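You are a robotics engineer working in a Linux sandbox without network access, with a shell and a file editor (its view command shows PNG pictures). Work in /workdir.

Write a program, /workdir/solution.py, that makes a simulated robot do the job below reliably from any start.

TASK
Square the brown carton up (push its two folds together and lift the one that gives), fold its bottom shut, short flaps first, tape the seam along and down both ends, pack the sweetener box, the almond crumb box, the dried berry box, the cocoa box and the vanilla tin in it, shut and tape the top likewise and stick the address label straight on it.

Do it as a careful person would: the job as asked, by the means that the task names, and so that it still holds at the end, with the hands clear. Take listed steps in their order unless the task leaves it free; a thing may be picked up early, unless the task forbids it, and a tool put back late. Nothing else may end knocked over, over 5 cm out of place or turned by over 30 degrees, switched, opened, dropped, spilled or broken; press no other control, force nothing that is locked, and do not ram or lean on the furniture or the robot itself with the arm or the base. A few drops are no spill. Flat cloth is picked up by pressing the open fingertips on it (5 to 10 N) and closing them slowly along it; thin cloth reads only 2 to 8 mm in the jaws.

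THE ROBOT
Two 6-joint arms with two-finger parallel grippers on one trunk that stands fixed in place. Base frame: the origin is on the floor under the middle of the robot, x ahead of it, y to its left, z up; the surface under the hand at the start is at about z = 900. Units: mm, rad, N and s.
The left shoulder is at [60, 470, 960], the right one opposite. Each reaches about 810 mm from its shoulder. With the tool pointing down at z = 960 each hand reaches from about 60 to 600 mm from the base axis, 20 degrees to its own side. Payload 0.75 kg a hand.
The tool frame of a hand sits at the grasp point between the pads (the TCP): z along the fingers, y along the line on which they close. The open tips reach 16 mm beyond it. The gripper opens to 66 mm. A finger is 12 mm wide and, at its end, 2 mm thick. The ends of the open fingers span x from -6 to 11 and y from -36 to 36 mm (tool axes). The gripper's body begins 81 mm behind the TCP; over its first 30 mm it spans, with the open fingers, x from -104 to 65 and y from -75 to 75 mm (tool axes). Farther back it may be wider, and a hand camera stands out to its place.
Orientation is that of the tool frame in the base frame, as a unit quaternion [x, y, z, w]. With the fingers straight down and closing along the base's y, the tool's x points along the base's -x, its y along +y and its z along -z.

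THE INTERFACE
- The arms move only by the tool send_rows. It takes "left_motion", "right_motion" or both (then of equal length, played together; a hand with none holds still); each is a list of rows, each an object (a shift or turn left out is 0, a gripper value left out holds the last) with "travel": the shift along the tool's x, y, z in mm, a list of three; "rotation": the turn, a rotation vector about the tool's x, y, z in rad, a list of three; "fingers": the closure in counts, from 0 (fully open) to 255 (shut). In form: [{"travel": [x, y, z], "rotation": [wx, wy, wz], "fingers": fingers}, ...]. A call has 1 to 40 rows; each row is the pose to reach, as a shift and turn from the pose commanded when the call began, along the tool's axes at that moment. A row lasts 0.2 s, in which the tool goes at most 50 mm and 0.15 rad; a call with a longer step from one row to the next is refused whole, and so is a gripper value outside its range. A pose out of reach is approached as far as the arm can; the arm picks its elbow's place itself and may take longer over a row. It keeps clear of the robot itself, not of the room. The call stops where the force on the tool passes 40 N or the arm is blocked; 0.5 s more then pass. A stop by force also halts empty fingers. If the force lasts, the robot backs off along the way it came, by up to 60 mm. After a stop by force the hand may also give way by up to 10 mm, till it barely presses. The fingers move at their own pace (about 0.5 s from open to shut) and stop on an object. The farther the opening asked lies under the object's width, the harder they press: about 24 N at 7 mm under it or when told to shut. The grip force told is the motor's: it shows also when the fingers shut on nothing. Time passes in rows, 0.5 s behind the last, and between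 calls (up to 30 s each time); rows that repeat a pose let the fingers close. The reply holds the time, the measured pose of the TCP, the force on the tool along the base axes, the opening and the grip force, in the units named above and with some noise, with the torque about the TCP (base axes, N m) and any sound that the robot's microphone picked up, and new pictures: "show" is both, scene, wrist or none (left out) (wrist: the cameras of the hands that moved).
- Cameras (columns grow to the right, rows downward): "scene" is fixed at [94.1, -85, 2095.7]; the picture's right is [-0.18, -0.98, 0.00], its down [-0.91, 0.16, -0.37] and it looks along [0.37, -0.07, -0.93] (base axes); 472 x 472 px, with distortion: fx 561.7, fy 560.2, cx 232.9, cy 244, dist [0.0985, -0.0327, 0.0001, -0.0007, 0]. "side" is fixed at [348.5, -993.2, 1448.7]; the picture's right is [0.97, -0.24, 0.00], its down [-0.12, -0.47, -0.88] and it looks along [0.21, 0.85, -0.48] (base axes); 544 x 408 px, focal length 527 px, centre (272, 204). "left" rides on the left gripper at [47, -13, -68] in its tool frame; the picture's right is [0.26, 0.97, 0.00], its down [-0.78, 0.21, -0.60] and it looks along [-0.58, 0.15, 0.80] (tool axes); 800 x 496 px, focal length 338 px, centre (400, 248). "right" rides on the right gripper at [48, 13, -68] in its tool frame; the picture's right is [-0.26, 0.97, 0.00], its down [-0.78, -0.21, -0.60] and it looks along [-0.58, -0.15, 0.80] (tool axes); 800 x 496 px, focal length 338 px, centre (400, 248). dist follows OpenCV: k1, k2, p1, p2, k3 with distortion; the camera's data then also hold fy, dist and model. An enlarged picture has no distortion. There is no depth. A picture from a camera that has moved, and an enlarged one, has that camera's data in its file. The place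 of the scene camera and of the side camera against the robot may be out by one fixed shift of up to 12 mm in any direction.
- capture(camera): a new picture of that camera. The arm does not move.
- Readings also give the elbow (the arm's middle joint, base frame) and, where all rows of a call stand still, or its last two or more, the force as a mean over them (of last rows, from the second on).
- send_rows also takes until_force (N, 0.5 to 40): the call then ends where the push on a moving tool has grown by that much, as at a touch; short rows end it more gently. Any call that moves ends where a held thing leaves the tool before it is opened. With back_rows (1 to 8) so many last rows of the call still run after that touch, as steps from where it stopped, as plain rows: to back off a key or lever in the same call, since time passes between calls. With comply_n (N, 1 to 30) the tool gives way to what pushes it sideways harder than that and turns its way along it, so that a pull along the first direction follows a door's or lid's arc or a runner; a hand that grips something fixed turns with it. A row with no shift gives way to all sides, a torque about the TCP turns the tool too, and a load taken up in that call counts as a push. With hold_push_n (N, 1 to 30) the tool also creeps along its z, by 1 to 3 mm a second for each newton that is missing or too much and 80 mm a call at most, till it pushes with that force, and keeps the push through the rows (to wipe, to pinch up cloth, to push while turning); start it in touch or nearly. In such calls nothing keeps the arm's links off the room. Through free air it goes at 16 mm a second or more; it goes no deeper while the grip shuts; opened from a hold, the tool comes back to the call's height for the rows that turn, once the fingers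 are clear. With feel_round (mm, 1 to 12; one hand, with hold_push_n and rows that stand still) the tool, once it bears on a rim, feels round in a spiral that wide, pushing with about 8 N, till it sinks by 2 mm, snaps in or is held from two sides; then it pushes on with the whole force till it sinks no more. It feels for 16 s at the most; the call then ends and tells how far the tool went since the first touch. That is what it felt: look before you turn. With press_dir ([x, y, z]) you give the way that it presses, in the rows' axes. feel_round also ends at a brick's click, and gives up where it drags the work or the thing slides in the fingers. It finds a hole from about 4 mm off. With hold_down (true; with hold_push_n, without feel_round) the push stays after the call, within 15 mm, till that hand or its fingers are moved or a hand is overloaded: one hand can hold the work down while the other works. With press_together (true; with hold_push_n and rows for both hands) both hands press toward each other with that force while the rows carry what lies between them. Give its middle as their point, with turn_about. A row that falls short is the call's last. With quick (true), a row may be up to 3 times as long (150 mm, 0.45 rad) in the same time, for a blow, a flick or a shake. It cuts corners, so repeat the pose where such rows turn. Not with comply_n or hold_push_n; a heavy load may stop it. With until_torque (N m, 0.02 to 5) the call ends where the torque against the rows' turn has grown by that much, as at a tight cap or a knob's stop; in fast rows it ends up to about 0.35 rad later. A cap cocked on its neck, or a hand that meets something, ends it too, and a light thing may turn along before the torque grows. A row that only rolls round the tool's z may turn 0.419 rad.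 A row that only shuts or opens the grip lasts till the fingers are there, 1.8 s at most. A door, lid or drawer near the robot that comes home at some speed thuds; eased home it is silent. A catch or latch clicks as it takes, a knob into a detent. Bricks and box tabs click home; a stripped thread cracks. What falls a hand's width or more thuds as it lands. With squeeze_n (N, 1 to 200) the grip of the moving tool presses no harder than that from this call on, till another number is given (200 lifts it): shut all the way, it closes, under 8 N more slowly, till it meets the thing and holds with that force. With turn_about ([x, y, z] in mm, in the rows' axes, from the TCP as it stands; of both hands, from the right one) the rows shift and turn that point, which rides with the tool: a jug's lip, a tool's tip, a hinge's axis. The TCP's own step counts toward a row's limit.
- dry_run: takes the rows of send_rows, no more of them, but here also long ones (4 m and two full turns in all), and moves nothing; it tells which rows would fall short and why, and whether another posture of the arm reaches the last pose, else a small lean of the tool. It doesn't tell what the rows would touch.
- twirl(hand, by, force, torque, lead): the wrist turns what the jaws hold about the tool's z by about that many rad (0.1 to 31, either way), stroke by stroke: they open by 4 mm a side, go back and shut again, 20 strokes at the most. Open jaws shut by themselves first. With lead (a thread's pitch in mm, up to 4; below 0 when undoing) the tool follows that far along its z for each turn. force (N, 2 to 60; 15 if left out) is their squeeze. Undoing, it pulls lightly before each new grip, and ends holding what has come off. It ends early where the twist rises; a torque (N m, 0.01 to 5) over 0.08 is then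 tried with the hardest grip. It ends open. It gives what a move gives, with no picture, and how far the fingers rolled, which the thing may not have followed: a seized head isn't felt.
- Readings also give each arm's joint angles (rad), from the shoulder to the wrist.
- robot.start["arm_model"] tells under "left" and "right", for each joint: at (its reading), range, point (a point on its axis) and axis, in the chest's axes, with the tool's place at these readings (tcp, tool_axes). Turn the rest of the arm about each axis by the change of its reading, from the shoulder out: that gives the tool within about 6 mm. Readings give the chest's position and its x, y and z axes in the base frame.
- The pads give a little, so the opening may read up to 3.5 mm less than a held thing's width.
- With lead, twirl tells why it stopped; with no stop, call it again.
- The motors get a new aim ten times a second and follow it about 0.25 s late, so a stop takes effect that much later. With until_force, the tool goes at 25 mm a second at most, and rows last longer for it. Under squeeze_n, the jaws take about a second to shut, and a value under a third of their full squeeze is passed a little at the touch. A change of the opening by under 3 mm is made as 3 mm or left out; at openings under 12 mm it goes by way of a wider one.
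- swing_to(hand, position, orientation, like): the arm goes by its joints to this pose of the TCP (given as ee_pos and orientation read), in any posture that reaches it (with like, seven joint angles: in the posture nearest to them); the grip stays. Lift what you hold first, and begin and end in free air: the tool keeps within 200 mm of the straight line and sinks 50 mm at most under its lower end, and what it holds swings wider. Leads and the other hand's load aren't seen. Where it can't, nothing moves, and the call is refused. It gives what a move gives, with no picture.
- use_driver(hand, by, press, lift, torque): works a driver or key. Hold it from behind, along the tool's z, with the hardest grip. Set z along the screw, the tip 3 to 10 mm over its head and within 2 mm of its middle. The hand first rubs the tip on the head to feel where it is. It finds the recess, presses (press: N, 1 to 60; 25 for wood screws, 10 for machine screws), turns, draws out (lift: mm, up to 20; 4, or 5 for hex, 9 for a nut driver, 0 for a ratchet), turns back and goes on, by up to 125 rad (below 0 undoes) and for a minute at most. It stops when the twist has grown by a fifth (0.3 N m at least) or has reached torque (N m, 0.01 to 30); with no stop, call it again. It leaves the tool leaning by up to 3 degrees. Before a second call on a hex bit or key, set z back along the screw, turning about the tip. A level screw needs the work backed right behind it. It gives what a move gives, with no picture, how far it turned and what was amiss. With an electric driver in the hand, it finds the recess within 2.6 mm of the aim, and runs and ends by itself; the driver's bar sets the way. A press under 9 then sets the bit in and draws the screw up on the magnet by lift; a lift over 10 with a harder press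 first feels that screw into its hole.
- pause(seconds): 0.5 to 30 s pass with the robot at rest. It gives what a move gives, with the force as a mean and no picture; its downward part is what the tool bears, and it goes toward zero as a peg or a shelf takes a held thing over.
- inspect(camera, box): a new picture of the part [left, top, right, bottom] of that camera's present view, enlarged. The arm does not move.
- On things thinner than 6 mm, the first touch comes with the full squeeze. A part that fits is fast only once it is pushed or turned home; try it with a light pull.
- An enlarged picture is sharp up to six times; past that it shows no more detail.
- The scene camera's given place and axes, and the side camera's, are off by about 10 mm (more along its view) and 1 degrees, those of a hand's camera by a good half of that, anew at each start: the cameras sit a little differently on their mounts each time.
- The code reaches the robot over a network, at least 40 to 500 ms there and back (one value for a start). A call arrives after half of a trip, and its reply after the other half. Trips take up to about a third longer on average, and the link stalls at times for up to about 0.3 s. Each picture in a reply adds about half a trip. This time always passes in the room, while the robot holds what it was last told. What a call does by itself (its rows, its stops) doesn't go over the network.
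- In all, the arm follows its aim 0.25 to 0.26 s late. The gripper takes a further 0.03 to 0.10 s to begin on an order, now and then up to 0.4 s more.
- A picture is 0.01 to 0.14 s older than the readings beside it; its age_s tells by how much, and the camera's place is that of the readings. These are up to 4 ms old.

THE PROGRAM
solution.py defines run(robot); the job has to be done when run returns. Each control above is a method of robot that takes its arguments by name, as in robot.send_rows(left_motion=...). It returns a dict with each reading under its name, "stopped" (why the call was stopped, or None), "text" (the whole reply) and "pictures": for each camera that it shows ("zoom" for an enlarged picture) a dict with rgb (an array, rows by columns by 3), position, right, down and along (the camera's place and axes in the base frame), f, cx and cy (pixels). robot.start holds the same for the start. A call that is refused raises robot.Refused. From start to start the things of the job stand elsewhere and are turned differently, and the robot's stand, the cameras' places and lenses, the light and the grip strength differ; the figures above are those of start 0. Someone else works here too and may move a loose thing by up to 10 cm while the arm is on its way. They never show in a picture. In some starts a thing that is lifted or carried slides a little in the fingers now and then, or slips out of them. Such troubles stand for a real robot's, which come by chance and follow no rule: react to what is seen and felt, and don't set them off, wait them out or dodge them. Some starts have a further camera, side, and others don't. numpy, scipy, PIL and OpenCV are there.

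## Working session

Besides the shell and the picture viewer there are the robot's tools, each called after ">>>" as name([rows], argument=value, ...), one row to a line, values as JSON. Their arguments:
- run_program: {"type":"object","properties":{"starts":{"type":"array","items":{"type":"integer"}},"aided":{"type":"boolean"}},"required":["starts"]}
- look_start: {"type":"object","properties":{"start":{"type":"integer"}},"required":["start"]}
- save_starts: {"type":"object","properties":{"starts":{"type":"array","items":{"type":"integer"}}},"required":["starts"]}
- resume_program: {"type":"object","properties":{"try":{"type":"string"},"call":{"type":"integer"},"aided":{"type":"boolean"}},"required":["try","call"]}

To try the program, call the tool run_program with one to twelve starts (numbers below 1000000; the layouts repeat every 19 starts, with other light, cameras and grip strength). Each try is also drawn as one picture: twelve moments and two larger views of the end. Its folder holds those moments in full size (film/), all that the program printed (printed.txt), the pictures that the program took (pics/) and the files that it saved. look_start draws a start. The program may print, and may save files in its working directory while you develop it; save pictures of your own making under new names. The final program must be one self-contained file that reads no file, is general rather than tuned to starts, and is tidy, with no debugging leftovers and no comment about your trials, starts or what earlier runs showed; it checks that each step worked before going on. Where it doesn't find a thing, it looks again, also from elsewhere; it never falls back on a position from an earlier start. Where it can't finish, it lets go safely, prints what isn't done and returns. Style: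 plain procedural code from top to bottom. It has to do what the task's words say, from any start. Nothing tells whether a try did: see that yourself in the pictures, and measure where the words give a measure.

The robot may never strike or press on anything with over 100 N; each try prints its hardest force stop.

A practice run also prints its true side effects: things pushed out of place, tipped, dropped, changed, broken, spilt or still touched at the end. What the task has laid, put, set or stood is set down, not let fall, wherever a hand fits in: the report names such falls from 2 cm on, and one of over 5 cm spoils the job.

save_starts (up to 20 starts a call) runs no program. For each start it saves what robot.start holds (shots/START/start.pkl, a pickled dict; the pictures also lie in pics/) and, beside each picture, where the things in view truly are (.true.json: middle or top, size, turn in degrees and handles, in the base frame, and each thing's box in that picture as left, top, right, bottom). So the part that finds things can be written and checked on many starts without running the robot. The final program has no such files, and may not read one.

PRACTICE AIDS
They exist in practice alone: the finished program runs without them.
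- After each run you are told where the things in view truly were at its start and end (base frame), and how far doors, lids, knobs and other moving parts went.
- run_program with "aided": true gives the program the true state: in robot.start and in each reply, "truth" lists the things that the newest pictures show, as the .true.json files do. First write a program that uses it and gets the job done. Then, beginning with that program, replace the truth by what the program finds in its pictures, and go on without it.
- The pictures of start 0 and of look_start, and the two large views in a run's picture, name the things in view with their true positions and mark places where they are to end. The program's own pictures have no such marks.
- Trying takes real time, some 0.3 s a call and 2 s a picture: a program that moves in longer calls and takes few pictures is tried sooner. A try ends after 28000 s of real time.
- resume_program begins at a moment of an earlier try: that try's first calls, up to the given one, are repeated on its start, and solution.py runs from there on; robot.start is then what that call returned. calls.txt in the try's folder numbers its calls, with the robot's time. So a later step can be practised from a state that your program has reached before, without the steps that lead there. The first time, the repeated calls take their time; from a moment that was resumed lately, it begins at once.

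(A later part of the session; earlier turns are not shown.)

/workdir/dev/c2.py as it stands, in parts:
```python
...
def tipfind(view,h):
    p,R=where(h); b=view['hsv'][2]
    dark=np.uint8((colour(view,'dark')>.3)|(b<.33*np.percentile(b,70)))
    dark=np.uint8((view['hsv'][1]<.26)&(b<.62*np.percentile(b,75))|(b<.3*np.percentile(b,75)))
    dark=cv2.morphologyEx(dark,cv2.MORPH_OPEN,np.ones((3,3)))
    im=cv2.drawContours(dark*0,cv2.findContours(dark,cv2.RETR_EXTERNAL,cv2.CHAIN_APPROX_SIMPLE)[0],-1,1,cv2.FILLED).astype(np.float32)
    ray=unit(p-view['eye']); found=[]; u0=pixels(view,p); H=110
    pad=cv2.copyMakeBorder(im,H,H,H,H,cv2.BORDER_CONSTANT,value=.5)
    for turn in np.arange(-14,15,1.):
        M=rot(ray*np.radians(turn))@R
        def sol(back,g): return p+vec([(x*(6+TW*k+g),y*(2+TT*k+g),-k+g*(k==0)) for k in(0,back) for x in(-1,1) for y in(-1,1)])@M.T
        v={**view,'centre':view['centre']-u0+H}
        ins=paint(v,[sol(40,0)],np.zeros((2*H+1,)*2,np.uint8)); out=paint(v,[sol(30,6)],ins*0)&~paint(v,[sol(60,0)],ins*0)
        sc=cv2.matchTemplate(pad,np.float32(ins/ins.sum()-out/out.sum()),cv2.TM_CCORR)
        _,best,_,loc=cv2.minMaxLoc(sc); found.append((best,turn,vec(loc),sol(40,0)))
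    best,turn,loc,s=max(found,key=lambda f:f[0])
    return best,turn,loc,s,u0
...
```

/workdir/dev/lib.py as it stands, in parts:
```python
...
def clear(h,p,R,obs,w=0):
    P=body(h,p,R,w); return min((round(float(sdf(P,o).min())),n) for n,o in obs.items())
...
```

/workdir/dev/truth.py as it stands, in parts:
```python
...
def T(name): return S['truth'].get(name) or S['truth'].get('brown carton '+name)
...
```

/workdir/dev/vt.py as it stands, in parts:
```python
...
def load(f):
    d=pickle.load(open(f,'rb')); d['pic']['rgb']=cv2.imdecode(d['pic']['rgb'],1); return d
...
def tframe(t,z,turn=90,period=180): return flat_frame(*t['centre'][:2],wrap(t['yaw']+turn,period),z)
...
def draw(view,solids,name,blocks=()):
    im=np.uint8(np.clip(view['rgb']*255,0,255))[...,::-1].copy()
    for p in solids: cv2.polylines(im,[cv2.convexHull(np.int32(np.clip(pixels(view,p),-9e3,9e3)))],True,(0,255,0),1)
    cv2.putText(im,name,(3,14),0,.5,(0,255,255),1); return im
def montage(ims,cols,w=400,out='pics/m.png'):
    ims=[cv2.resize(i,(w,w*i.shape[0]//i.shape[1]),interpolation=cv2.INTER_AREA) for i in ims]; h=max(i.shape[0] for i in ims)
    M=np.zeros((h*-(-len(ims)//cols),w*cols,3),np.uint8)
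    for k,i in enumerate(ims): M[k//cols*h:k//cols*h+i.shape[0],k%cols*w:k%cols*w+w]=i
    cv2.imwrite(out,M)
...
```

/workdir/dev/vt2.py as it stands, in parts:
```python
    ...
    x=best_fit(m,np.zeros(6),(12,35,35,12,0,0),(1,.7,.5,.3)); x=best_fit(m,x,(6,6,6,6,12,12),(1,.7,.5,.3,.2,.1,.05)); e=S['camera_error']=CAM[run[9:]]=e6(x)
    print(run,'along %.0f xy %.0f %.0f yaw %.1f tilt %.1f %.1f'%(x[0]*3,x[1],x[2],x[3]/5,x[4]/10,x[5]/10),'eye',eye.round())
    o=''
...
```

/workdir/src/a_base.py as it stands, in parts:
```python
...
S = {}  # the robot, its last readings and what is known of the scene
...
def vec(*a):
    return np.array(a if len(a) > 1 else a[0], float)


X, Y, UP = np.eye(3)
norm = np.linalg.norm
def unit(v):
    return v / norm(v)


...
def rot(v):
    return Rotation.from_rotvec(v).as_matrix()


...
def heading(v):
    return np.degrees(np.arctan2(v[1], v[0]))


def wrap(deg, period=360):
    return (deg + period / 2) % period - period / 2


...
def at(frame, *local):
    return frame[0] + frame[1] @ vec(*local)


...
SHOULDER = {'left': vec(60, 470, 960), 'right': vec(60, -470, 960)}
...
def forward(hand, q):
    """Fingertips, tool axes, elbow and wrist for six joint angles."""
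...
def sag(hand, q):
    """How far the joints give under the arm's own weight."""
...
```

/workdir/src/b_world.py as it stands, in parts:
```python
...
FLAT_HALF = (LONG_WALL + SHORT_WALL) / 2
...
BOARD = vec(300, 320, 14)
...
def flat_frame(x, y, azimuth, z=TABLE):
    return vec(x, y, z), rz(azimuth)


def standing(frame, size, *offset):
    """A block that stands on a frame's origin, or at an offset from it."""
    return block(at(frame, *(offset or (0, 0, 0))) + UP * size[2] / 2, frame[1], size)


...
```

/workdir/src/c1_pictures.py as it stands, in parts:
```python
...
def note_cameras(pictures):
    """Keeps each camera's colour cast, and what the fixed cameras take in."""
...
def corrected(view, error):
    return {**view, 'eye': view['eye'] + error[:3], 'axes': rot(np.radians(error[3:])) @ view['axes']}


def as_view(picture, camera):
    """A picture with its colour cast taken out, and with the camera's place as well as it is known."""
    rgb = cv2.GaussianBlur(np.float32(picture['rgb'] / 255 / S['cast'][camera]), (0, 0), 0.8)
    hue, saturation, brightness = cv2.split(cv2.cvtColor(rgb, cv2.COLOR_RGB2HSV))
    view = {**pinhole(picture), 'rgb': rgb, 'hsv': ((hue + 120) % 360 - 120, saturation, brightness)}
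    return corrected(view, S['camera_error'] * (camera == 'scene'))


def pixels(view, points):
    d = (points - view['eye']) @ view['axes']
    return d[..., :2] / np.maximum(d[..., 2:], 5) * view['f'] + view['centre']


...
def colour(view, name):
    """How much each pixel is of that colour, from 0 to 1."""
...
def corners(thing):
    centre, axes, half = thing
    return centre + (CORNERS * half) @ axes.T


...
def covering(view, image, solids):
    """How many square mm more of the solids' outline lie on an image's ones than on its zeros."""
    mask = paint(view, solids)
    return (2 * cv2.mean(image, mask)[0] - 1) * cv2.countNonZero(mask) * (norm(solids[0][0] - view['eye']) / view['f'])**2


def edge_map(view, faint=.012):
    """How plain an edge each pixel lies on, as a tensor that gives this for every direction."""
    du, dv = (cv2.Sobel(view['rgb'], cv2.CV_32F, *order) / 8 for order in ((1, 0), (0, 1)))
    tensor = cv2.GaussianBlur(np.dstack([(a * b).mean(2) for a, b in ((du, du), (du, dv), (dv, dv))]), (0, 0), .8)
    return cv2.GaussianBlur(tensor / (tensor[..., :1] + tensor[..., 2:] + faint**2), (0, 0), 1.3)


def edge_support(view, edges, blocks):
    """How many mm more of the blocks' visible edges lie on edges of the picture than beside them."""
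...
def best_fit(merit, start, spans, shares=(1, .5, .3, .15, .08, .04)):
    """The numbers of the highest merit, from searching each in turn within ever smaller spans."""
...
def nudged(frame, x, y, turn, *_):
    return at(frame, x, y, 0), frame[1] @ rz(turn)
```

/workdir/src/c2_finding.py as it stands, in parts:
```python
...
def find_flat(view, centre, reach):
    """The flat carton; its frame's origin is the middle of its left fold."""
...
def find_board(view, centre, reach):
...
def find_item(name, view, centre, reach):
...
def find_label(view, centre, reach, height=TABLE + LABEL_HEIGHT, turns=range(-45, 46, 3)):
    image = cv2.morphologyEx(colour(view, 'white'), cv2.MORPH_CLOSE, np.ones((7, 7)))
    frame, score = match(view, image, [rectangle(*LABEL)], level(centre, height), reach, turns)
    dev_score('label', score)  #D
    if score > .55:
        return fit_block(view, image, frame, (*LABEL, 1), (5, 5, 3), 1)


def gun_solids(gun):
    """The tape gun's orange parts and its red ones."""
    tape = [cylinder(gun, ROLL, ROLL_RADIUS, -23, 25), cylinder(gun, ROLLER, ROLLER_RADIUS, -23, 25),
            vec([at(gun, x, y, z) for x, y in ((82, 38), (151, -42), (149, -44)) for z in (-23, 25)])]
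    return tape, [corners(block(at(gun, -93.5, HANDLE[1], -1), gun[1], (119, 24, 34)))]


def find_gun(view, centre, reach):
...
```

View /workdir/pics/m.png

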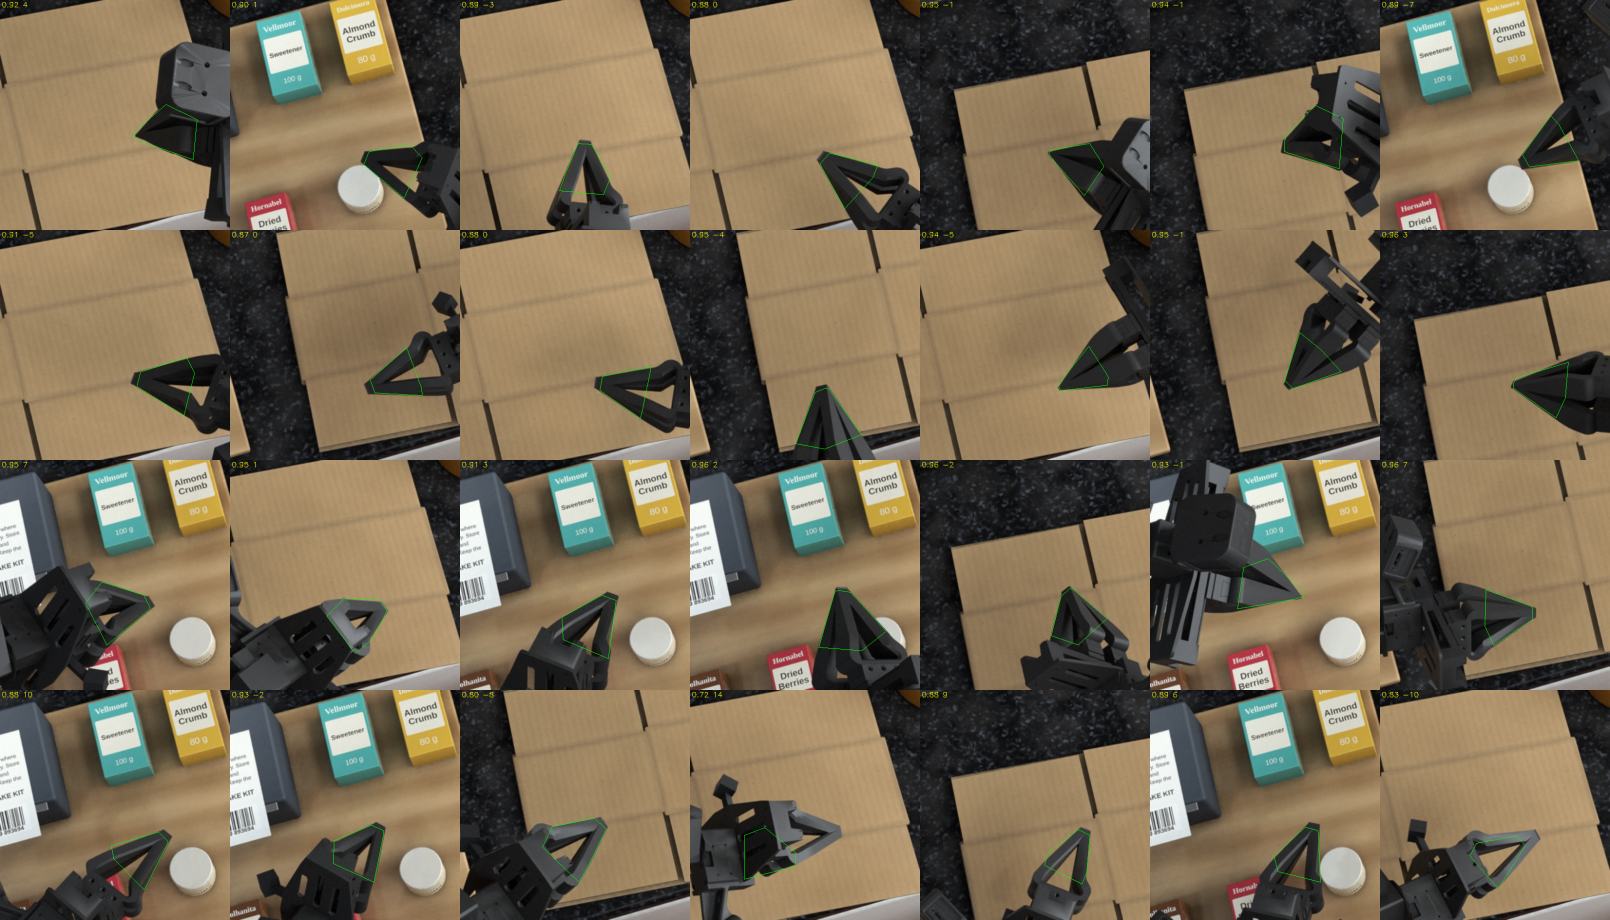

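```bash
cd /workdir; sed -i 's/(b<.62\*np.percentile(b,75))/(b<.9*np.percentile(b,75))/' dev/c2.py; python3 dev/c2.py runs/088_start{19,26,27,29,25}
cat > dev/c3.py <<'E'
exec(open('/workdir/dev/vt.py').read())
RUNS=['runs/088_start%d'%s for s in(19,25,26,27,29)]
def true_pose(h,o,par,model):
    q=o['q']; p0,R0=forward(h,q)[:2]
    dq=np.radians(par[:6])
    if 'sag' in model: dq=dq+par[9]*sag(h,q)
    p1,R1=forward(h,q+dq)[:2]
    p=o['p']+p1-p0; R=R1@R0.T@o['R']
    if 'tool' in model: p=p+R@par[6:9]
    if 'base' in model: p=p+par[10:13]+np.cross(np.radians(par[13:16]),p-SHOULDER[h])
    return p,R
N=16
def fit(run,model,use=None,sig=vec(1,1,1,2,2,2,3,3,3,.5,3,3,3,.5,.5,.5)):
    tips=[t for t in pickle.load(open(run+'/tips.pkl','rb')) if t['score']>.84]
    tch=[dict(h=h,q=np.delete(vec(q),2),p=w[0],R=w[1],P=P) for h in SHOULDER for q,w,P in pickle.load(open(run+f'/touch_{h}.pkl','rb'))]
    def parts(x):
        par={'left':x[6:6+N],'right':x[6+N:]}; a=[];b=[];c=[]
        for t in tips:
            v=corrected(t['view'],x[:6]); p,R=true_pose(t['h'],t,par[t['h']],model)
            a.append((pixels(v,p)-t['uv'])*norm(p-v['eye'])/v['f'])
            d1=pixels(v,p)-pixels(v,p-30*R[:,2]); M=rot(unit(t['p']-v['eye'])*np.radians(t['turn']))@t['R']; d0=pixels(t['view'],t['p'])-pixels(t['view'],t['p']-30*M[:,2])
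            b.append(wrap(heading(d1)-heading(d0)))
        for t in tch:
            p,R=true_pose(t['h'],t,par[t['h']],model); c.append(p[2]-6*abs(R[2,0])-2*abs(R[2,1])-t['P'][2])
        return vec(a),vec(b),vec(c)
    def res(x):
        a,b,c=parts(x); return np.concatenate([a.ravel()/1.5,b/4,c/1.5,x[:6]/(10,10,14,1,1,1),x[6:6+N]/sig,x[6+N:]/sig])
    r=least_squares(res,np.zeros(6+2*N),loss='soft_l1',f_scale=2); return r.x,parts(r.x),tips,tch
if __name__=='__main__':
  for model in([],['sag'],['tool'],['sag','tool'],['sag','tool','base']):
    print(model)
    for run in RUNS:
        x,(a,b,c),tips,tch=fit(run,model)
        print(' ',run[-2:],len(tips),'rms %.1f dir %.1f touch %.1f'%(np.sqrt((a**2).sum(1).mean()),np.sqrt((b**2).mean()),np.sqrt((c**2).mean())),'cam',x[:6],'L',x[6:16],'R',x[6+N:16+N])
E
python3 dev/c3.py
```

```text
[]
  19 28 rms 3.1 dir 4.7 touch 1.5 cam [ 24.2 -18.2   4.8   1.1   1.1   0. ] L [-1.3  0.  -0.1  1.7  0.3 -0.   0.   0.   0.  -0. ] R [ 0.2  0.8 -0.3 -1.2  0.4 -0.1  0.   0.   0.   0. ]
  25 28 rms 2.8 dir 4.0 touch 3.0 cam [ 3.8 -7.6 13.3  1.6 -1.   0.6] L [ 0.7  0.3  0.5 -4.6 -0.2 -0.1  0.   0.   0.  -0. ] R [ 1.9  1.1 -0.4 -3.9 -1.5 -0.   0.   0.   0.   0. ]
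  26 27 rms 3.1 dir 3.5 touch 1.0 cam [-3.8  2.7 30.2 -1.2  1.2  0.2] L [ 0.7  0.1 -1.  -1.3 -1.9  0.   0.   0.   0.   0. ] R [-0.2  0.6  0.  -2.5 -0.7 -0.2  0.   0.   0.   0. ]
  27 28 rms 3.0 dir 4.1 touch 1.0 cam [-6.3  7.4  1.6 -0.5 -0.2  0.6] L [-1.6  0.1 -0.4  2.2  0.2  0.  -0.   0.   0.  -0. ] R [-1.2  0.5  0.3  3.  -1.7  0.1  0.   0.   0.   0. ]
  29 28 rms 3.2 dir 3.8 touch 1.5 cam [ 1.3 -6.6  7.5  0.   0.7 -0.2] L [-1.3  0.5 -0.6  0.6  1.4 -0.1 -0.   0.  -0.   0. ] R [-1.4  0.6  0.   1.8  0.3  0.   0.   0.   0.   0. ]
['sag']
  19 28 rms 3.0 dir 4.7 touch 1.5 cam [ 25.4 -17.5   4.7   1.1   1.1   0.1] L [-1.4 -0.  -0.1  1.7  0.3 -0.   0.  -0.  -0.   0.1] R [ 0.3  1.3 -0.2 -1.3  0.5 -0.1  0.   0.   0.  -0.4]
  25 28 rms 2.8 dir 3.9 touch 3.1 cam [ 3.6 -7.2 13.9  1.5 -1.   0.6] L [ 0.7  0.2  0.4 -4.6 -0.2 -0.1 -0.   0.   0.   0.1] R [ 1.9  0.9 -0.4 -3.9 -1.5 -0.   0.   0.   0.   0.2]
  26 27 rms 2.9 dir 3.5 touch 1.2 cam [-3.1 -0.3 27.2 -1.1  1.2  0.1] L [ 0.8 -0.2 -1.1 -1.3 -1.9  0.   0.   0.  -0.   0.4] R [-0.2 -0.3 -0.2 -2.4 -1.  -0.2  0.   0.   0.   0.9]
  27 28 rms 3.0 dir 4.1 touch 1.0 cam [-6.   6.9  1.4 -0.5 -0.2  0.6] L [-1.6 -0.2 -0.5  2.2  0.3  0.  -0.  -0.  -0.   0.2] R [-1.3  0.4  0.2  3.  -1.7  0.1  0.   0.   0.   0. ]
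  29 28 rms 3.2 dir 3.8 touch 1.4 cam [ 0.9 -7.4  7.5  0.1  0.7 -0.2] L [-1.3  0.2 -0.7  0.6  1.4 -0.1  0.   0.  -0.   0.3] R [-1.4  0.4 -0.1  1.8  0.2  0.1  0.   0.   0.   0.2]
['tool']
  19 28 rms 1.7 dir 4.4 touch 1.0 cam [ 12.  -14.5  -3.5   0.8   0.7   0.4] L [-0.9 -0.5  0.3  2.4  0.7 -0.   3.1 -0.6 -3.1  0. ] R [ 0.8  0.8 -0.1 -1.4  1.  -0.   3.2  0.9 -2.8  0. ]
  25 28 rms 2.0 dir 4.0 touch 2.6 cam [ 2.8 -7.6 12.9  1.4 -1.1  0.7] L [ 0.7  0.   0.5 -4.2 -0.3 -0.1  2.8  0.4  1.8  0. ] R [ 1.9  1.  -0.3 -4.3 -1.4  0.   1.7 -0.7 -0.8  0. ]
  26 27 rms 1.6 dir 3.4 touch 0.6 cam [-5.4 -4.2 25.1 -0.9  1.2  0.7] L [ 0.7  0.4 -0.4 -1.3 -1.4  0.   2.8 -0.  -4.3  0. ] R [ 0.5  0.5  0.1 -2.2 -0.4 -0.   3.   1.1 -1.8  0. ]
  27 28 rms 1.4 dir 4.0 touch 0.3 cam [-8.6  1.7 -8.4  0.  -0.1  0.8] L [-1.3  0.2 -0.1  2.4  0.9  0.   3.2 -0.3 -3.5 -0. ] R [-0.8  0.4  0.5  2.7 -1.   0.   2.6 -0.7 -3.2  0. ]
  29 28 rms 2.1 dir 3.7 touch 0.6 cam [-10.5  -6.5   1.7   0.3   0.2  -0.1] L [-1.1  0.3 -0.1  1.   2.2 -0.   2.8 -0.1 -4.1 -0. ] R [-0.7  0.5  0.2  1.9  0.8 -0.   2.9  0.7 -2.2  0. ]
['sag', 'tool']
  19 28 rms 1.6 dir 4.4 touch 1.0 cam [ 11.5 -14.   -3.8   0.8   0.6   0.4] L [-0.9 -0.1  0.4  2.4  0.8 -0.   3.1 -0.6 -3.5 -0.3] R [ 0.8  0.8 -0.1 -1.4  1.  -0.   3.2  0.9 -2.8  0. ]
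  25 28 rms 2.0 dir 4.0 touch 2.5 cam [ 2.5 -6.7 13.3  1.4 -1.   0.7] L [ 0.8 -0.3  0.5 -4.2 -0.3 -0.1  2.8  0.4  1.9  0.2] R [ 1.9  1.  -0.3 -4.3 -1.5  0.   1.6 -0.7 -0.8  0.1]
  26 27 rms 1.6 dir 3.4 touch 0.6 cam [-5.  -5.4 24.4 -0.8  1.2  0.7] L [ 0.7  0.1 -0.5 -1.3 -1.4  0.   2.8  0.1 -3.9  0.3] R [ 0.5  0.2  0.  -2.2 -0.5 -0.   2.8  1.1 -1.6  0.4]
  27 28 rms 1.4 dir 4.0 touch 0.3 cam [-8.8  1.8 -9.1  0.  -0.1  0.8] L [-1.3  0.1 -0.1  2.4  0.9  0.   3.2 -0.3 -3.5  0. ] R [-0.8  0.1  0.4  2.7 -1.   0.   2.7 -0.7 -3.   0.3]
  29 28 rms 2.1 dir 3.7 touch 0.6 cam [-10.6  -6.7   1.8   0.3   0.2  -0.1] L [-1.1  0.2 -0.1  1.   2.2 -0.   2.8 -0.1 -4.   0.1] R [-0.7  0.4  0.2  1.8  0.8 -0.   2.9  0.6 -2.2  0.1]
['sag', 'tool', 'base']
  19 28 rms 1.6 dir 4.3 touch 0.8 cam [  9.6 -11.2  -4.    0.7   0.6   0.3] L [-0.4  0.   0.5  2.3  0.7 -0.   3.1 -0.6 -3.  -0.3] R [ 0.6  0.8 -0.2 -1.5  0.9 -0.   3.   0.7 -2.5 -0.1]
  25 28 rms 1.5 dir 4.1 touch 2.3 cam [-0.3 -4.6  7.7  1.3 -1.3  0.6] L [ 0.6 -0.7  0.5 -4.3  0.1 -0.1  2.6  0.3 -0.3  0.4] R [ 1.3  0.5 -0.  -4.3 -1.2  0.   1.5 -1.3 -2.4  0.1]
  26 27 rms 1.3 dir 3.4 touch 0.3 cam [-6.3 -4.4 22.7 -0.8  1.1  0.5] L [ 0.6 -0.  -0.4 -1.2 -1.4  0.   2.8  0.  -3.6  0.2] R [ 0.2 -0.3 -0.2 -2.3 -0.6 -0.   2.4  0.9 -2.1  0.2]
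  27 28 rms 1.3 dir 4.0 touch 0.3 cam [-7.9  0.6 -9.5  0.   0.   0.8] L [-0.7  0.2 -0.2  2.4  0.8  0.   3.2 -0.4 -3.1  0.1] R [-0.6 -0.1  0.4  2.7 -1.   0.   2.5 -0.7 -3.2  0.3]
  29 28 rms 1.7 dir 3.6 touch 0.7 cam [-10.1  -6.7   4.2   0.2   0.3   0.1] L [-0.6 -0.2 -0.2  1.   2.1 -0.1  2.6 -0.1 -3.5  0.2] R [-0.2  0.2 -0.1  2.   0.6  0.   2.8  1.  -1.6  0.2]
```

```bash
cd /workdir; cat > dev/c4.py <<'E'
exec(open('/workdir/dev/vt.py').read())
RUNS=['runs/088_start%d'%s for s in(19,25,26,27,29)]
def true_pose(h,o,dq):
    p0,R0=forward(h,o['q'])[:2]; p1,R1=forward(h,o['q']+np.radians(np.append(dq,0)))[:2]
    return o['p']+p1-p0,R1@R0.T@o['R']
SIG=vec(1.2,.6,.5,3,1.5); TOOL=vec(2.8,0,-3)
def parts(x,tips,tch,tz=0):
    par={'left':x[6:11],'right':x[11:]}; a=[];c=[]
    for t in tips:
        v=corrected(t['view'],x[:6]); p,R=true_pose(t['h'],t,par[t['h']]); p=p+R@TOOL
        a.append((pixels(v,p)-t['uv'])*norm(p-v['eye'])/v['f'])
    for t in tch:
        p,R=true_pose(t['h'],t,par[t['h']]); p=p+R@vec(2.5,0,tz); c.append(p[2]-6*abs(R[2,0])-2*abs(R[2,1])-t['P'][2])
    return vec(a),vec(c)
def fit(tips,tch,tz=0):
    def res(x):
        a,c=parts(x,tips,tch,tz); return np.concatenate([a.ravel()/1.2,c/1.2,x[:6]/(8,8,13,.8,.8,.6),x[6:]/np.tile(SIG,2)])
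    r=least_squares(res,np.zeros(16),loss='soft_l1',f_scale=2); return r.x,r.cost
def objs(run):
    "seen points (uncalibrated views) and true points"
    S.clear(); a=load(run+'/v_002_all.pkl'); note_cameras({'scene':a['pic']}); tr=a['truth']; out=[]
    b=load(run+'/v_003_board.pkl'); v=as_view(b['pic'],'scene'); s=tframe(tr['sweetener box'],914); S['board']=(at(s,-90,45,-14),s[1]); S['edge']=280
    for n in('sweetener box','almond crumb box','dried berry box'):
        f=find_item(n,v,vec(tr[n]['centre']),50); out.append((n[:5],v,f[0]+UP*30,vec(*tr[n]['centre'][:2],944)))
    f=find_label(v,vec(tr['address label']['centre']),50)
    if f: out.append(('label',v,f[0],vec(*tr['address label']['centre'][:2],989)))
    v=as_view(load(run+'/v_004_gun.pkl')['pic'],'scene'); t=tr.get('red tape gun'); f=find_gun(v,vec(t['centre']),60)
    if f: out.append(('gun',v,f[0]+UP*10,vec(*t['centre'][:2],939)))
    v=as_view(load(run+'/v_005_flat.pkl')['pic'],'scene'); t=tr['brown carton']; g=flat_frame(*t['centre'][:2],t['yaw']+90); f=find_flat(v,at(g,0,-72,0),60)
    if f: out.append(('flat',v,at(f,0,-FLAT_HALF,6),at(g,0,105-FLAT_HALF,6)))
    return out
def on_plane(v,uv,z):
    d=v['axes']@np.append((uv-v['centre'])/v['f'],1); return v['eye']+d*(z-v['eye'][2])/d[2]
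def spread(tips,n):
    ch=[tips[0]]
    while len(ch)<min(n,len(tips)): ch.append(max(tips,key=lambda a:min(norm((a['q']-b['q'])*(2.5,2,2,1,1.3,0)) for b in ch)))
    return ch
for run in RUNS:
    tips=[t for t in pickle.load(open(run+'/tips.pkl','rb')) if t['score']>.84]
    tch=[dict(h=h,q=np.delete(vec(q),2),p=w[0],R=w[1],P=P) for h in SHOULDER for q,w,P in pickle.load(open(run+f'/touch_{h}.pkl','rb'))]
    O=objs(run); print(run,[(t['h'][0],round(np.degrees(np.arcsin(-t['R'][2,2])))) for t in tch], 'cost by tz',[round(fit(tips,tch,z)[1]) for z in(-6,-3,0,3)])
    for n,m in((14,9),(9,1),(7,1),(7,0),(5,1)):
        use=sum((spread([t for t in tips if t['h']==h],n) for h in SHOULDER),[]); ut=sum(([t for t in tch if t['h']==h][:m] for h in SHOULDER),[])
        x,_=fit(use,ut); a,c=parts(x,tips,tch)
        print(' ',n,m,'rms %.1f max %.1f'%(np.sqrt((a**2).sum(1).mean()),norm(a,axis=1).max()),'touch',c.round().astype(int),'camz %.0f'%x[2],' '.join('%s%s'%(k[:3],(on_plane(corrected(v,x[:6]),pixels(v,p),p[2])-t)[:2].round().astype(int)) for k,v,p,t in O))
E
python3 dev/c4.py
```

```text
runs/088_start19 [('r', 79), ('r', 44), ('r', 44), ('r', 79), ('r', 44), ('r', 44)] cost by tz [35, 33, 32, 33]
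  14 9 rms 1.7 max 4.2 touch [ 0  0  2 -1 -1  0] camz -1 swe[ 1 -2] alm[ 1 -2] dri[ 2 -2] lab[ 1 -2] gun[  7 -12] fla[ 0 -3]
  9 1 rms 1.9 max 3.8 touch [ 0 -1  2 -2 -2  1] camz -2 swe[ 2 -2] alm[ 2 -2] dri[ 3 -3] lab[ 1 -3] gun[ 10 -15] fla[ 2 -5]
  7 1 rms 2.3 max 6.4 touch [ 0 -1  2 -1 -1  1] camz 1 swe[ 3 -2] alm[ 3 -2] dri[ 3 -2] lab[ 2 -2] gun[ 12 -17] fla[ 3 -5]
  7 0 rms 2.3 max 6.4 touch [ 1  0  3 -1  0  1] camz 1 swe[ 3 -1] alm[ 3 -2] dri[ 3 -2] lab[ 2 -1] gun[ 12 -17] fla[ 3 -5]
  5 1 rms 2.7 max 5.7 touch [ 0 -1  2 -1 -2  1] camz -1 swe[ 3 -2] alm[ 3 -3] dri[ 3 -3] lab[ 1 -2] gun[ 10 -18] fla[ 2 -6]
runs/088_start25 [('l', 79), ('l', 79), ('l', 44), ('l', 45), ('r', 79), ('r', 44), ('r', 44), ('r', 79), ('r', 44)] cost by tz [81, 76, 74, 74]
  14 9 rms 2.7 max 5.4 touch [-2  1  0  7  0 -1  1 -1  0] camz 10 swe[-1  6] alm[0 5] dri[-1  5] lab[-1  5] gun[ 12 -11] fla[1 2]
  9 1 rms 2.7 max 4.9 touch [ 1  5  5 12  0 -2  1 -2 -2] camz 13 swe[0 5] alm[1 4] dri[-1  4] lab[0 4] gun[ 13 -14] fla[2 0]
  7 1 rms 2.9 max 6.0 touch [ 1  5  4 11  0 -3  2 -1 -2] camz 13 swe[0 5] alm[1 4] dri[0 4] lab[0 4] gun[ 12 -14] fla[1 0]
  7 0 rms 2.6 max 5.1 touch [ 6 12 11 18 -4 -6 -2 -4 -5] camz 14 swe[0 5] alm[1 4] dri[-1  4] lab[-1  4] gun[ 13 -16] fla[ 2 -1]
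  5 1 rms 2.9 max 6.2 touch [ 1  5  4 11 -1 -3  2 -2 -3] camz 13 swe[3 3] alm[3 3] dri[2 4] lab[3 3] gun[ 12 -16] fla[ 2 -1]
runs/088_start26 [('r', 79), ('r', 44), ('r', 44), ('r', 79), ('r', 44), ('r', 44)] cost by tz [36, 31, 27, 25]
  14 9 rms 1.6 max 4.2 touch [1 1 1 0 0 0] camz 26 swe[-16 -22] alm[-15 -22] dri[ 3 -3] lab[ 1 -5] gun[ 5 -6] fla[ 1 -7]
  9 1 rms 1.6 max 3.5 touch [1 1 2 0 1 1] camz 25 swe[-16 -22] alm[-14 -22] dri[ 3 -4] lab[ 1 -6] gun[ 6 -6] fla[ 2 -7]
  7 1 rms 1.7 max 4.9 touch [ 0  0  1 -1  0  0] camz 26 swe[-15 -22] alm[-14 -22] dri[ 3 -3] lab[ 2 -5] gun[ 6 -7] fla[ 2 -7]
  7 0 rms 1.6 max 4.3 touch [2 2 3 1 2 2] camz 28 swe[-14 -22] alm[-13 -22] dri[ 4 -2] lab[ 3 -4] gun[ 7 -7] fla[ 3 -7]
  5 1 rms 1.7 max 4.8 touch [ 0  0  1 -1  0  0] camz 26 swe[-16 -22] alm[-14 -22] dri[ 3 -3] lab[ 2 -5] gun[ 6 -6] fla[ 2 -7]
runs/088_start27 [('r', 79), ('r', 44), ('r', 44), ('r', 79), ('r', 44), ('r', 44)] cost by tz [25, 23, 23, 25]
  14 9 rms 1.5 max 3.7 touch [-1  0  1 -1  0  0] camz -7 swe[ 2 -2] alm[ 2 -1] dri[ 2 -2] lab[ 3 -2] gun[ 0 -1] fla[ 1 -2]
  9 1 rms 1.6 max 3.3 touch [0 1 1 0 0 0] camz -9 swe[ 0 -2] alm[ 0 -1] dri[ 0 -1] lab[ 1 -2] gun[-2  1] fla[-1 -1]
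  7 1 rms 1.8 max 4.1 touch [ 0  1  1  0  0 -1] camz -9 swe[ 0 -3] alm[ 0 -2] dri[ 1 -1] lab[ 2 -3] gun[-3  0] fla[-2 -2]
  7 0 rms 1.8 max 3.9 touch [-2 -1 -1 -2 -1 -2] camz -11 swe[ 0 -3] alm[ 0 -2] dri[ 1 -2] lab[ 2 -3] gun[-3  1] fla[-2 -1]
  5 1 rms 1.9 max 4.9 touch [ 0  2  1  0  1 -1] camz -11 swe[ 0 -2] alm[0 0] dri[1 0] lab[ 1 -2] gun[-3  2] fla[-2  0]
runs/088_start29 [('l', 79), ('l', 44), ('l', 44), ('r', 79), ('r', 44), ('r', 44), ('r', 80), ('r', 44), ('r', 44)] cost by tz [49, 43, 40, 39]
  14 9 rms 2.1 max 3.5 touch [-1  1  2  0  0  0  0  0 -1] camz 2 swe[-22 -20] alm[-20  -3] dri[-4  0] lab[-5 -1] gun[-1  4] fla[-4  3]
  9 1 rms 2.1 max 3.5 touch [1 2 4 1 1 1 0 1 0] camz 0 swe[-23 -19] alm[-21  -2] dri[-5  2] lab[-6  0] gun[-2  6] fla[-5  4]
  7 1 rms 2.1 max 4.3 touch [ 0  2  3  0  1  0  0  1 -1] camz -2 swe[-22 -19] alm[-21  -2] dri[-4  0] lab[-6 -1] gun[-1  6] fla[-4  4]
  7 0 rms 2.0 max 4.1 touch [5 8 8 3 3 3 2 3 1] camz -0 swe[-22 -17] alm[-20  -1] dri[-4  2] lab[-6  1] gun[-1  7] fla[-3  5]
  5 1 rms 2.6 max 5.3 touch [ 0  3  2  0  1  0 -1  0 -1] camz 5 swe[-24 -24] alm[-22  -7] dri[-5 -3] lab[-7 -5] gun[-2  0] fla[-5 -1]
```

```bash
cd /workdir; cat > dev/c5.py <<'E'
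src=open('/workdir/dev/c4.py').read(); exec(src[:src.index('for run in RUNS')])
def torque(h,q):
    g=sag(h,q); return g/(1,.02,.011,.015,.005,1)
def extra(h,o,p,R,name,e):
    q=o['q']; _,_,el,wr=forward(h,q)
    def dj(k,a):
        d=np.zeros(6); d[k]=np.radians(a); return forward(h,q+d)[0]-forward(h,q)[0]
    if name=='none': return 0
    if name=='uroll': return np.cross(unit(el-SHOULDER[h])*np.radians(e),p-el)
    if name=='tiltx': return np.cross(X*np.radians(e),p-SHOULDER[h])
    if name=='tilty': return np.cross(Y*np.radians(e),p-SHOULDER[h])
    if name in('bx','by','bz'): return np.eye(3)['xyz'.index(name[1])]*e*3
    if name in('tx','ty','tz'): return R[:,'xyz'.index(name[1])]*e*3
    if name=='l1': return unit(el-SHOULDER[h])*e*3
    if name=='l2': return unit(wr-el)*e*3
    if name[0]=='g': k=int(name[1]); return dj(k,e*torque(h,q)[k])
    if name[0]=='s': k=int(name[1]); return dj(k,e*np.tanh(5*torque(h,q)[k]))
    if name[0]=='m': k=int(name[1]); return dj(k,e*o['dir'][k])
    if name[0]=='k': k=int(name[1]); return dj(k,e*q[k])
D={}
for run in RUNS:
    tips=pickle.load(open(run+'/tips.pkl','rb'))
    for a,b in zip([tips[0]]+tips,tips): b['dir']=np.sign(b['q']-a['q'])*(a['h']==b['h'])
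    tch=[dict(h=h,q=np.delete(vec(q),2),p=w[0],R=w[1],P=P,dir=np.zeros(6)) for h in SHOULDER for q,w,P in pickle.load(open(run+f'/touch_{h}.pkl','rb'))]
    tips=[t for t in tips if t['score']>.84]; x,_=fit(tips,tch)
    def R0(x):
        a,c=parts(x,tips,tch); return np.concatenate([a.ravel()/1.2,c/1.2,x[:6]/(8,8,13,.8,.8,.6),x[6:]/np.tile(SIG,2)])
    r=R0(x); J=np.array([(R0(x+d)-r)/.01 for d in np.eye(16)*.01]).T; D[run]=tips,tch,x,r,J
for name in 'none uroll tiltx tilty bx by bz tx ty tz l1 l2 g1 g2 g3 g4 s3 s4 m0 m1 m2 m3 m4 k0 k1 k2 k3 k4'.split():
    o=''
    for run,(tips,tch,x,r,J) in D.items():
        cols=[]
        for h in SHOULDER:
            c=[]
            for t in tips:
                v=corrected(t['view'],x[:6]); p=t['p']; c+=list((pixels(v,p+extra(h,t,p,t['R'],name,1))-pixels(v,p))*norm(p-v['eye'])/v['f']/1.2*(t['h']==h))
            for t in tch: c.append((np.zeros(3)+extra(h,t,t['p'],t['R'],name,1))[2]/1.2*(t['h']==h))
            cols.append(c+[0]*16)
        A=np.vstack([np.hstack([J,np.array(cols).T]),np.hstack([np.zeros((2,16)),np.eye(2)/2])]); b=-np.append(r,[0,0])
        s=np.linalg.lstsq(A,b,rcond=None)[0]; o+=' | %4.0f %4.1f %4.1f z%3.0f'%(((A@s-b)**2).sum(),*s[16:],x[2]+s[2])
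    print('%-6s'%name,o)
E
python3 dev/c5.py; python3 -c "
import pickle;print(pickle.load(open('dev/cam_true.pkl','rb')))" | head -20
```

```text
none    |   73  0.0  0.0 z -1 |  198  0.0  0.0 z 12 |   62  0.0  0.0 z 26 |   52  0.0  0.0 z -7 |   93  0.0  0.0 z  3
uroll   |   71 -0.3  0.1 z -3 |  164 -0.3  1.0 z  6 |   59  0.1  0.3 z 24 |   51  0.1  0.1 z -7 |   87  0.4  0.1 z  3
tiltx   |   67 -0.2 -0.7 z -4 |  130  1.4 -2.4 z  4 |   59 -0.7 -0.3 z 26 |   52 -0.0 -0.1 z -7 |   89 -0.4  0.4 z  5
tilty   |   72 -0.3 -0.3 z -2 |  196  0.5 -0.1 z 12 |   50  1.1  0.7 z 28 |   51  0.5  0.2 z -7 |   85  0.8  0.5 z  4
bx      |   73 -0.4 -1.3 z -1 |  197  0.8 -0.9 z 11 |   62  0.8  0.4 z 26 |   52  1.2  0.5 z -7 |   92  0.2  1.4 z  3
by      |   72  1.5  1.1 z -1 |  119 -1.4  2.0 z  8 |   57 -1.1  1.6 z 25 |   52  0.6 -0.3 z -7 |   78  1.9 -0.2 z  4
bz      |   73 -0.3 -0.2 z -2 |  194 -1.5 -0.4 z 10 |   48 -0.4 -2.3 z 23 |   52 -0.0  0.0 z -7 |   85 -2.3 -0.8 z  3
tx      |   72  0.1  0.1 z -2 |  193  0.2 -0.2 z 11 |   60  0.0  0.2 z 26 |   50  0.1 -0.1 z -6 |   93 -0.0  0.0 z  3
ty      |   70 -0.2  0.3 z -2 |  197  0.1  0.1 z 11 |   59  0.0  0.4 z 24 |   50 -0.1 -0.2 z -7 |   92 -0.0  0.2 z  3
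tz      |   73 -0.0 -0.1 z -2 |  150  1.5  0.6 z 15 |   59 -0.6  0.2 z 28 |   49 -0.3 -0.4 z -9 |   88 -0.7  0.1 z  3
l1      |   73 -0.4 -0.2 z -2 |  152  2.4  0.9 z 19 |   57  1.5 -0.1 z 26 |   50 -0.4  0.6 z -5 |   86 -0.9 -0.3 z  2
l2      |   73 -0.5  0.2 z -1 |  173  1.8  0.9 z 14 |   54  2.5 -0.8 z 24 |   51  0.6  0.2 z -6 |   79 -1.9 -0.6 z  1
g1      |   73 -0.3  0.3 z -1 |  192  0.5 -0.4 z 11 |   53  0.9  1.0 z 27 |   50  0.1  0.6 z -7 |   92  0.2  0.3 z  4
g2      |   73 -0.2 -0.4 z -1 |  198 -0.2 -0.1 z 12 |   62 -0.3  0.3 z 25 |   52 -0.0  0.2 z -7 |   92  0.4  0.3 z  3
g3      |   65 -0.9 -0.8 z -1 |  194 -0.7 -0.3 z 11 |   55  0.9 -0.6 z 28 |   50  0.3  0.4 z -7 |   89  0.8 -0.3 z  3
g4      |   64  0.4  0.6 z -4 |  193 -0.5  0.2 z 12 |   59 -0.1  0.4 z 25 |   52  0.2  0.0 z -7 |   92 -0.2  0.1 z  3
s3      |   65 -0.4 -0.6 z -1 |  193 -0.1 -0.5 z 10 |   57  0.4 -0.4 z 27 |   50  0.2  0.3 z -7 |   88  0.7 -0.3 z  3
s4      |   64  0.2  0.4 z -4 |  194 -0.2  0.1 z 12 |   58 -0.1  0.2 z 26 |   51  0.1 -0.1 z -6 |   91 -0.1  0.2 z  2
m0      |   71 -0.0  0.0 z -1 |  194 -0.1 -0.0 z 11 |   61  0.0 -0.0 z 25 |   52 -0.0  0.0 z -6 |   87  0.1  0.1 z  5
m1      |   72 -0.1  0.0 z -2 |  189 -0.2 -0.3 z 10 |   55  0.1  0.4 z 26 |   50 -0.0  0.1 z -7 |   87 -0.2  0.0 z  3
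m2      |   73  0.0  0.1 z -1 |  160  0.4  0.5 z 14 |   59  0.1  0.1 z 27 |   51  0.2 -0.0 z -7 |   93  0.0  0.0 z  3
m3      |   63  0.3  0.7 z -0 |  192  0.4 -0.4 z 12 |   61 -0.2 -0.1 z 26 |   51  0.0 -0.2 z -7 |   91  0.1 -0.3 z  3
m4      |   73 -0.1 -0.0 z -1 |  196 -0.1 -0.1 z 11 |   59 -0.2 -0.1 z 27 |   48 -0.0 -0.2 z -6 |   91 -0.2 -0.1 z  3
k0      |   71  0.0  0.3 z  0 |  139 -1.1 -0.9 z  6 |   57  0.4 -0.4 z 24 |   52  0.1  0.1 z -6 |   91 -0.1  0.3 z  4
k1      |   72 -0.5 -0.0 z -2 |  190  0.5 -0.4 z 12 |   50  0.8  0.7 z 27 |   49 -0.3  0.5 z -7 |   90  0.4  0.3 z  4
k2      |   73 -0.0 -0.1 z -1 |  165  0.7  0.5 z 14 |   62 -0.0  0.1 z 26 |   51  0.4  0.1 z -6 |   92 -0.2 -0.1 z  3
k3      |   66  0.4  0.5 z -2 |  198  0.1  0.0 z 11 |   56 -0.4  0.3 z 27 |   50 -0.2 -0.2 z -7 |   89 -0.5  0.1 z  3
k4      |   73 -0.0  0.1 z -1 |  195  0.0 -0.3 z 11 |   59 -0.5  0.0 z 26 |   45  0.0 -0.5 z -4 |   88 -0.5  0.0 z  3
{'start33': array([ 4.39904882, 16.07119637, -5.4727958 , -0.944     ,  0.576     ,
        0.072     ]), 'start29': array([34.83983583, 41.89350316, 56.62965486, -2.816     ,  2.676     ,
       -0.112     ]), 'start27': array([ 7.7602497 , 45.08951406, 11.46816161, -2.384     ,  0.852     ,
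        0.992     ]), 'start26': array([15.38759974, 19.95306323, 48.41329869, -1.956     ,  2.34      ,
        0.76      ]), 'start25': array([ 5.13923475e+01,  2.41040174e+01,  2.46819849e+01, -8.80000000e-02,
        1.48000000e+00,  4.00000000e-03]), 'start19': array([ 3.94233543e+01,  1.70184817e+01,  5.56831013e+00, -4.64000000e-01,
        1.95600000e+00,  8.00000000e-03]), 'start7': array([29.07971286, 22.05900583, 14.86822725, -2.148     ,  0.396     ,
        0.548     ]), 'start6': array([44.20441547, 36.83645642, 31.64016957, -1.072     ,  2.892     ,
       -0.184     ]), 'start15': array([28.26846394, 16.10727951, -2.03716315, -0.992     ,  0.148     ,
        0.212     ]), 'start10': array([22.84807341, 47.83975677, 39.21788202, -2.62      ,  3.084     ,
       -0.752     ]), 'start0': array([44.29814573, 13.02520468, 36.99959841, -0.652     ,  2.228     ,
       -0.808     ]), 'start1': array([34.14972708, 30.80199099, -3.64639467, -1.66      ,  2.652     ,
       -0.604     ])}
```

```bash
cd /workdir; python3 - <<'E'
import json,glob
t=json.load(open(glob.glob('shots/0/pics/*scene*.true.json')[0])); 
for x in (t if isinstance(t,list) else t['things']):
    if 'flap' not in x['name']: print(x)
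E
cat > dev/c6.py <<'E'
src=open('/workdir/dev/c4.py').read(); exec(src[:src.index('for run in RUNS')])
def scale_of(view,image,frame,size,free):
    edges=edge_map(view)
    def merit(n):
        thing=standing(nudged(frame,*n),vec(size)*(1+n[3]/100,1+n[4]/100,1))
        return covering(view,image,[corners(thing)])+2*edge_support(view,edges,[thing])
    return best_fit(merit,(0,0,0,0,0),(3,3,1,4,4),(1,.5,.3,.15,.08,.04))[3:]
for run in RUNS+['runs/088_start23']:
    O=objs(run); P={k:(p,t) for k,v,p,t in O}
    A=np.array([[p[0],-p[1],1,0] for k,(p,t) in P.items() if k in('label','gun','dried','flat')]+[[p[1],p[0],0,1] for k,(p,t) in P.items() if k in('label','gun','dried','flat')])
    b=np.array([t[j] for j in(0,1) for k,(p,t) in P.items() if k in('label','gun','dried','flat')]); s=np.linalg.lstsq(A,b,rcond=None)[0]
    tr=load(run+'/v_002_all.pkl')['truth']
    v=as_view(load(run+'/v_005_flat.pkl')['pic'],'scene'); t=tr['brown carton']; g=flat_frame(*t['centre'][:2],t['yaw']+90); f=find_flat(v,at(g,0,-72,0),60); S['flat']=f
    a=scale_of(v,colour(v,'wood'),nudged(f,0,-FLAT_HALF,0),(240,359,8),0)
    v=as_view(load(run+'/v_003_board.pkl')['pic'],'scene'); B=find_board(v,S['board'][0],60)
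    c=scale_of(v,np.maximum(colour(v,'wood'),.6-.6*colour(v,'dark')),B,BOARD,0)
    print(run,'seen/true %.1f%%'%(100/np.hypot(*s[:2])-100),'yaw %.1f'%heading(s),'res',A@s-b,'flat',a,'board',c,'yaw err flat %.1f board %.1f'%(wrap(heading(g[1][:,0])-heading(f[1][:,0])),-heading(B[1][:,0])))
E
python3 dev/c6.py
```

```text
{'name': 'brown carton', 'centre': [514.0, -238.0, 902.0], 'size': [210.0, 96.0, 4.0], 'yaw': -83.0, 'tilt': 0, 'foot_top_z': [900.0, 903.0]}
{'name': 'sweetener box', 'centre': [610.0, 70.0, 932.0], 'size': [48.0, 85.0, 36.0], 'yaw': -90.0, 'tilt': 0, 'foot_top_z': [914.0, 950.0], 'box': [108, 221, 136, 264]}
{'name': 'brown carton inside', 'top': [473.0, -243.0, 976.0], 'size': [198.0, 133.0], 'yaw': -83.0}
{'name': 'almond crumb box', 'centre': [610.0, -10.0, 932.0], 'size': [48.0, 85.0, 36.0], 'yaw': -90.0, 'tilt': 0, 'foot_top_z': [914.0, 950.0], 'box': [143, 215, 171, 259]}
{'name': 'dried berry box', 'centre': [435.0, 125.0, 931.0], 'size': [42.0, 62.0, 34.0], 'yaw': -90.0, 'tilt': 0, 'foot_top_z': [914.0, 948.0], 'box': [92, 304, 118, 339]}
{'name': 'cocoa box', 'centre': [435.0, 215.0, 931.0], 'size': [42.0, 62.0, 34.0], 'yaw': -90.0, 'tilt': 0, 'foot_top_z': [914.0, 948.0], 'box': [50, 312, 76, 348]}
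{'name': 'vanilla tin', 'centre': [450.0, 30.0, 934.0], 'size': [43.0, 43.0, 40.0], 'yaw': -90.0, 'tilt': 0, 'foot_top_z': [914.0, 954.0], 'box': [137, 295, 159, 318]}
{'name': 'address label', 'centre': [571.0, 200.0, 989.0], 'size': [76.0, 114.0, 0.0], 'yaw': -90.0, 'tilt': 0, 'foot_top_z': [988.0, 990.0], 'box': [37, 233, 78, 288]}
{'name': 'brown carton left wall', 'centre': [511.0, -206.0, 908.0], 'moves': 'turns', 'axis': [-0.99, -0.12, 0.0], 'pivot': [519.0, -278.0, 909.0], 'now': 2.0, 'shut_open': [90.0, 0.0], 'box': [213, 238, 287, 293]}
{'name': 'brown carton back wall', 'centre': [531.0, -382.0, 911.0], 'moves': 'turns', 'axis': [-0.99, -0.12, 0.0], 'pivot': [544.0, -487.0, 909.0], 'now': 178.0, 'shut_open': [90.0, 0.0], 'box': [273, 212, 375, 276]}
runs/088_start19 seen/true 2.2% yaw -0.4 res [ 2.5 -1.2  2.1 -3.3  0.6 -1.7 -3.2  4.4] flat [ 2.2 -0.1] board [ 0.2 -0.1] yaw err flat -0.1 board 0.2
runs/088_start25 seen/true 1.1% yaw -0.7 res [ 1.8 -1.3  2.8 -3.3  1.2 -3.4 -4.   6.2] flat [ 0.4 -1.7] board [-2.  -1.7] yaw err flat -0.8 board 0.3
runs/088_start26 seen/true -1.1% yaw 0.5 res [ 0.6 -0.2  0.9 -1.3  1.1 -0.5  0.8 -1.4] flat [-0.3 -3.3] board [-1.1 -1.5] yaw err flat 0.4 board 0.8
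runs/088_start27 seen/true 0.6% yaw 0.8 res [-0.3  0.3  0.2 -0.2  0.1 -0.1  0.1 -0.2] flat [ 2.8 -1.5] board [ 0.5 -0.2] yaw err flat 0.2 board 1.5
runs/088_start29 seen/true -1.1% yaw -0.5 res [ 0.4 -0.2  0.7 -0.8  0.8 -0.9 -0.5  0.7] flat [ 0.4 -3.1] board [-1.4 -1.6] yaw err flat -1.0 board -0.1
runs/088_start23 seen/true 2.9% yaw -0.8 res [ 1.6 -0.6  1.8 -2.7 -0.2 -1.  -2.2  3.4] flat [3.7 1.1] board [2.2 2.1] yaw err flat -0.6 board -0.6
```

```bash
cd /workdir; cat > dev/c7.py <<'E'
exec(open('/workdir/dev/vt.py').read())
ims=[]
for s in(19,25,23,26,27,29):
    run='runs/088_start%d'%s; S.clear(); a=load(run+'/v_002_all.pkl'); note_cameras({'scene':a['pic']})
    v=as_view(load(run+'/v_004_gun.pkl')['pic'],'scene'); t=a['truth']['red tape gun']; f=find_gun(v,vec(t['centre']),60); print(s,t,f[0],heading(f[1][:,0]))
    ims.append(draw(v,sum(gun_solids(f),[]),str(s)))
montage(ims,3,472)
E
python3 dev/c7.py
```

```text
19 {'name': 'red tape gun', 'centre': [518.0, -576.0, 929.0], 'size': [307.0, 125.0, 58.0], 'yaw': -4.0, 'tilt': 0, 'foot_top_z': [900.0, 958.0], 'handles': [[423.0, -588.0, 929.0]]} [ 528.6 -600.4  929. ] -1.0200000000000011
25 {'name': 'red tape gun', 'centre': [467.0, -423.0, 929.0], 'size': [307.0, 125.0, 58.0], 'yaw': 0.0, 'tilt': 0, 'foot_top_z': [900.0, 958.0], 'handles': [[373.0, -440.0, 929.0]]} [ 453.7 -457.5  929. ] 0.7800000000000001
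23 {'name': 'red tape gun', 'centre': [521.0, -577.0, 929.0], 'size': [307.0, 125.0, 58.0], 'yaw': -2.0, 'tilt': 0, 'foot_top_z': [900.0, 958.0], 'handles': [[427.0, -591.0, 929.0]]} [ 548.1 -611.1  929. ] 3.4479999999999995
26 {'name': 'red tape gun', 'centre': [469.0, -619.0, 929.0], 'size': [307.0, 125.0, 58.0], 'yaw': 4.0, 'tilt': 0, 'foot_top_z': [900.0, 958.0], 'handles': [[377.0, -643.0, 929.0]]} [ 495.7 -600.4  929. ] -0.29600000000000076
27 {'name': 'red tape gun', 'centre': [464.0, -636.0, 929.0], 'size': [307.0, 125.0, 58.0], 'yaw': -2.0, 'tilt': 0, 'foot_top_z': [900.0, 958.0], 'handles': [[370.0, -651.0, 929.0]]} [ 467.9 -638.6  929. ] -1.024
29 {'name': 'red tape gun', 'centre': [462.0, -518.0, 929.0], 'size': [307.0, 125.0, 58.0], 'yaw': 1.0, 'tilt': 0, 'foot_top_z': [900.0, 958.0], 'handles': [[368.0, -537.0, 929.0]]} [ 475.9 -510.8  929. ] -0.15199999999999986
```

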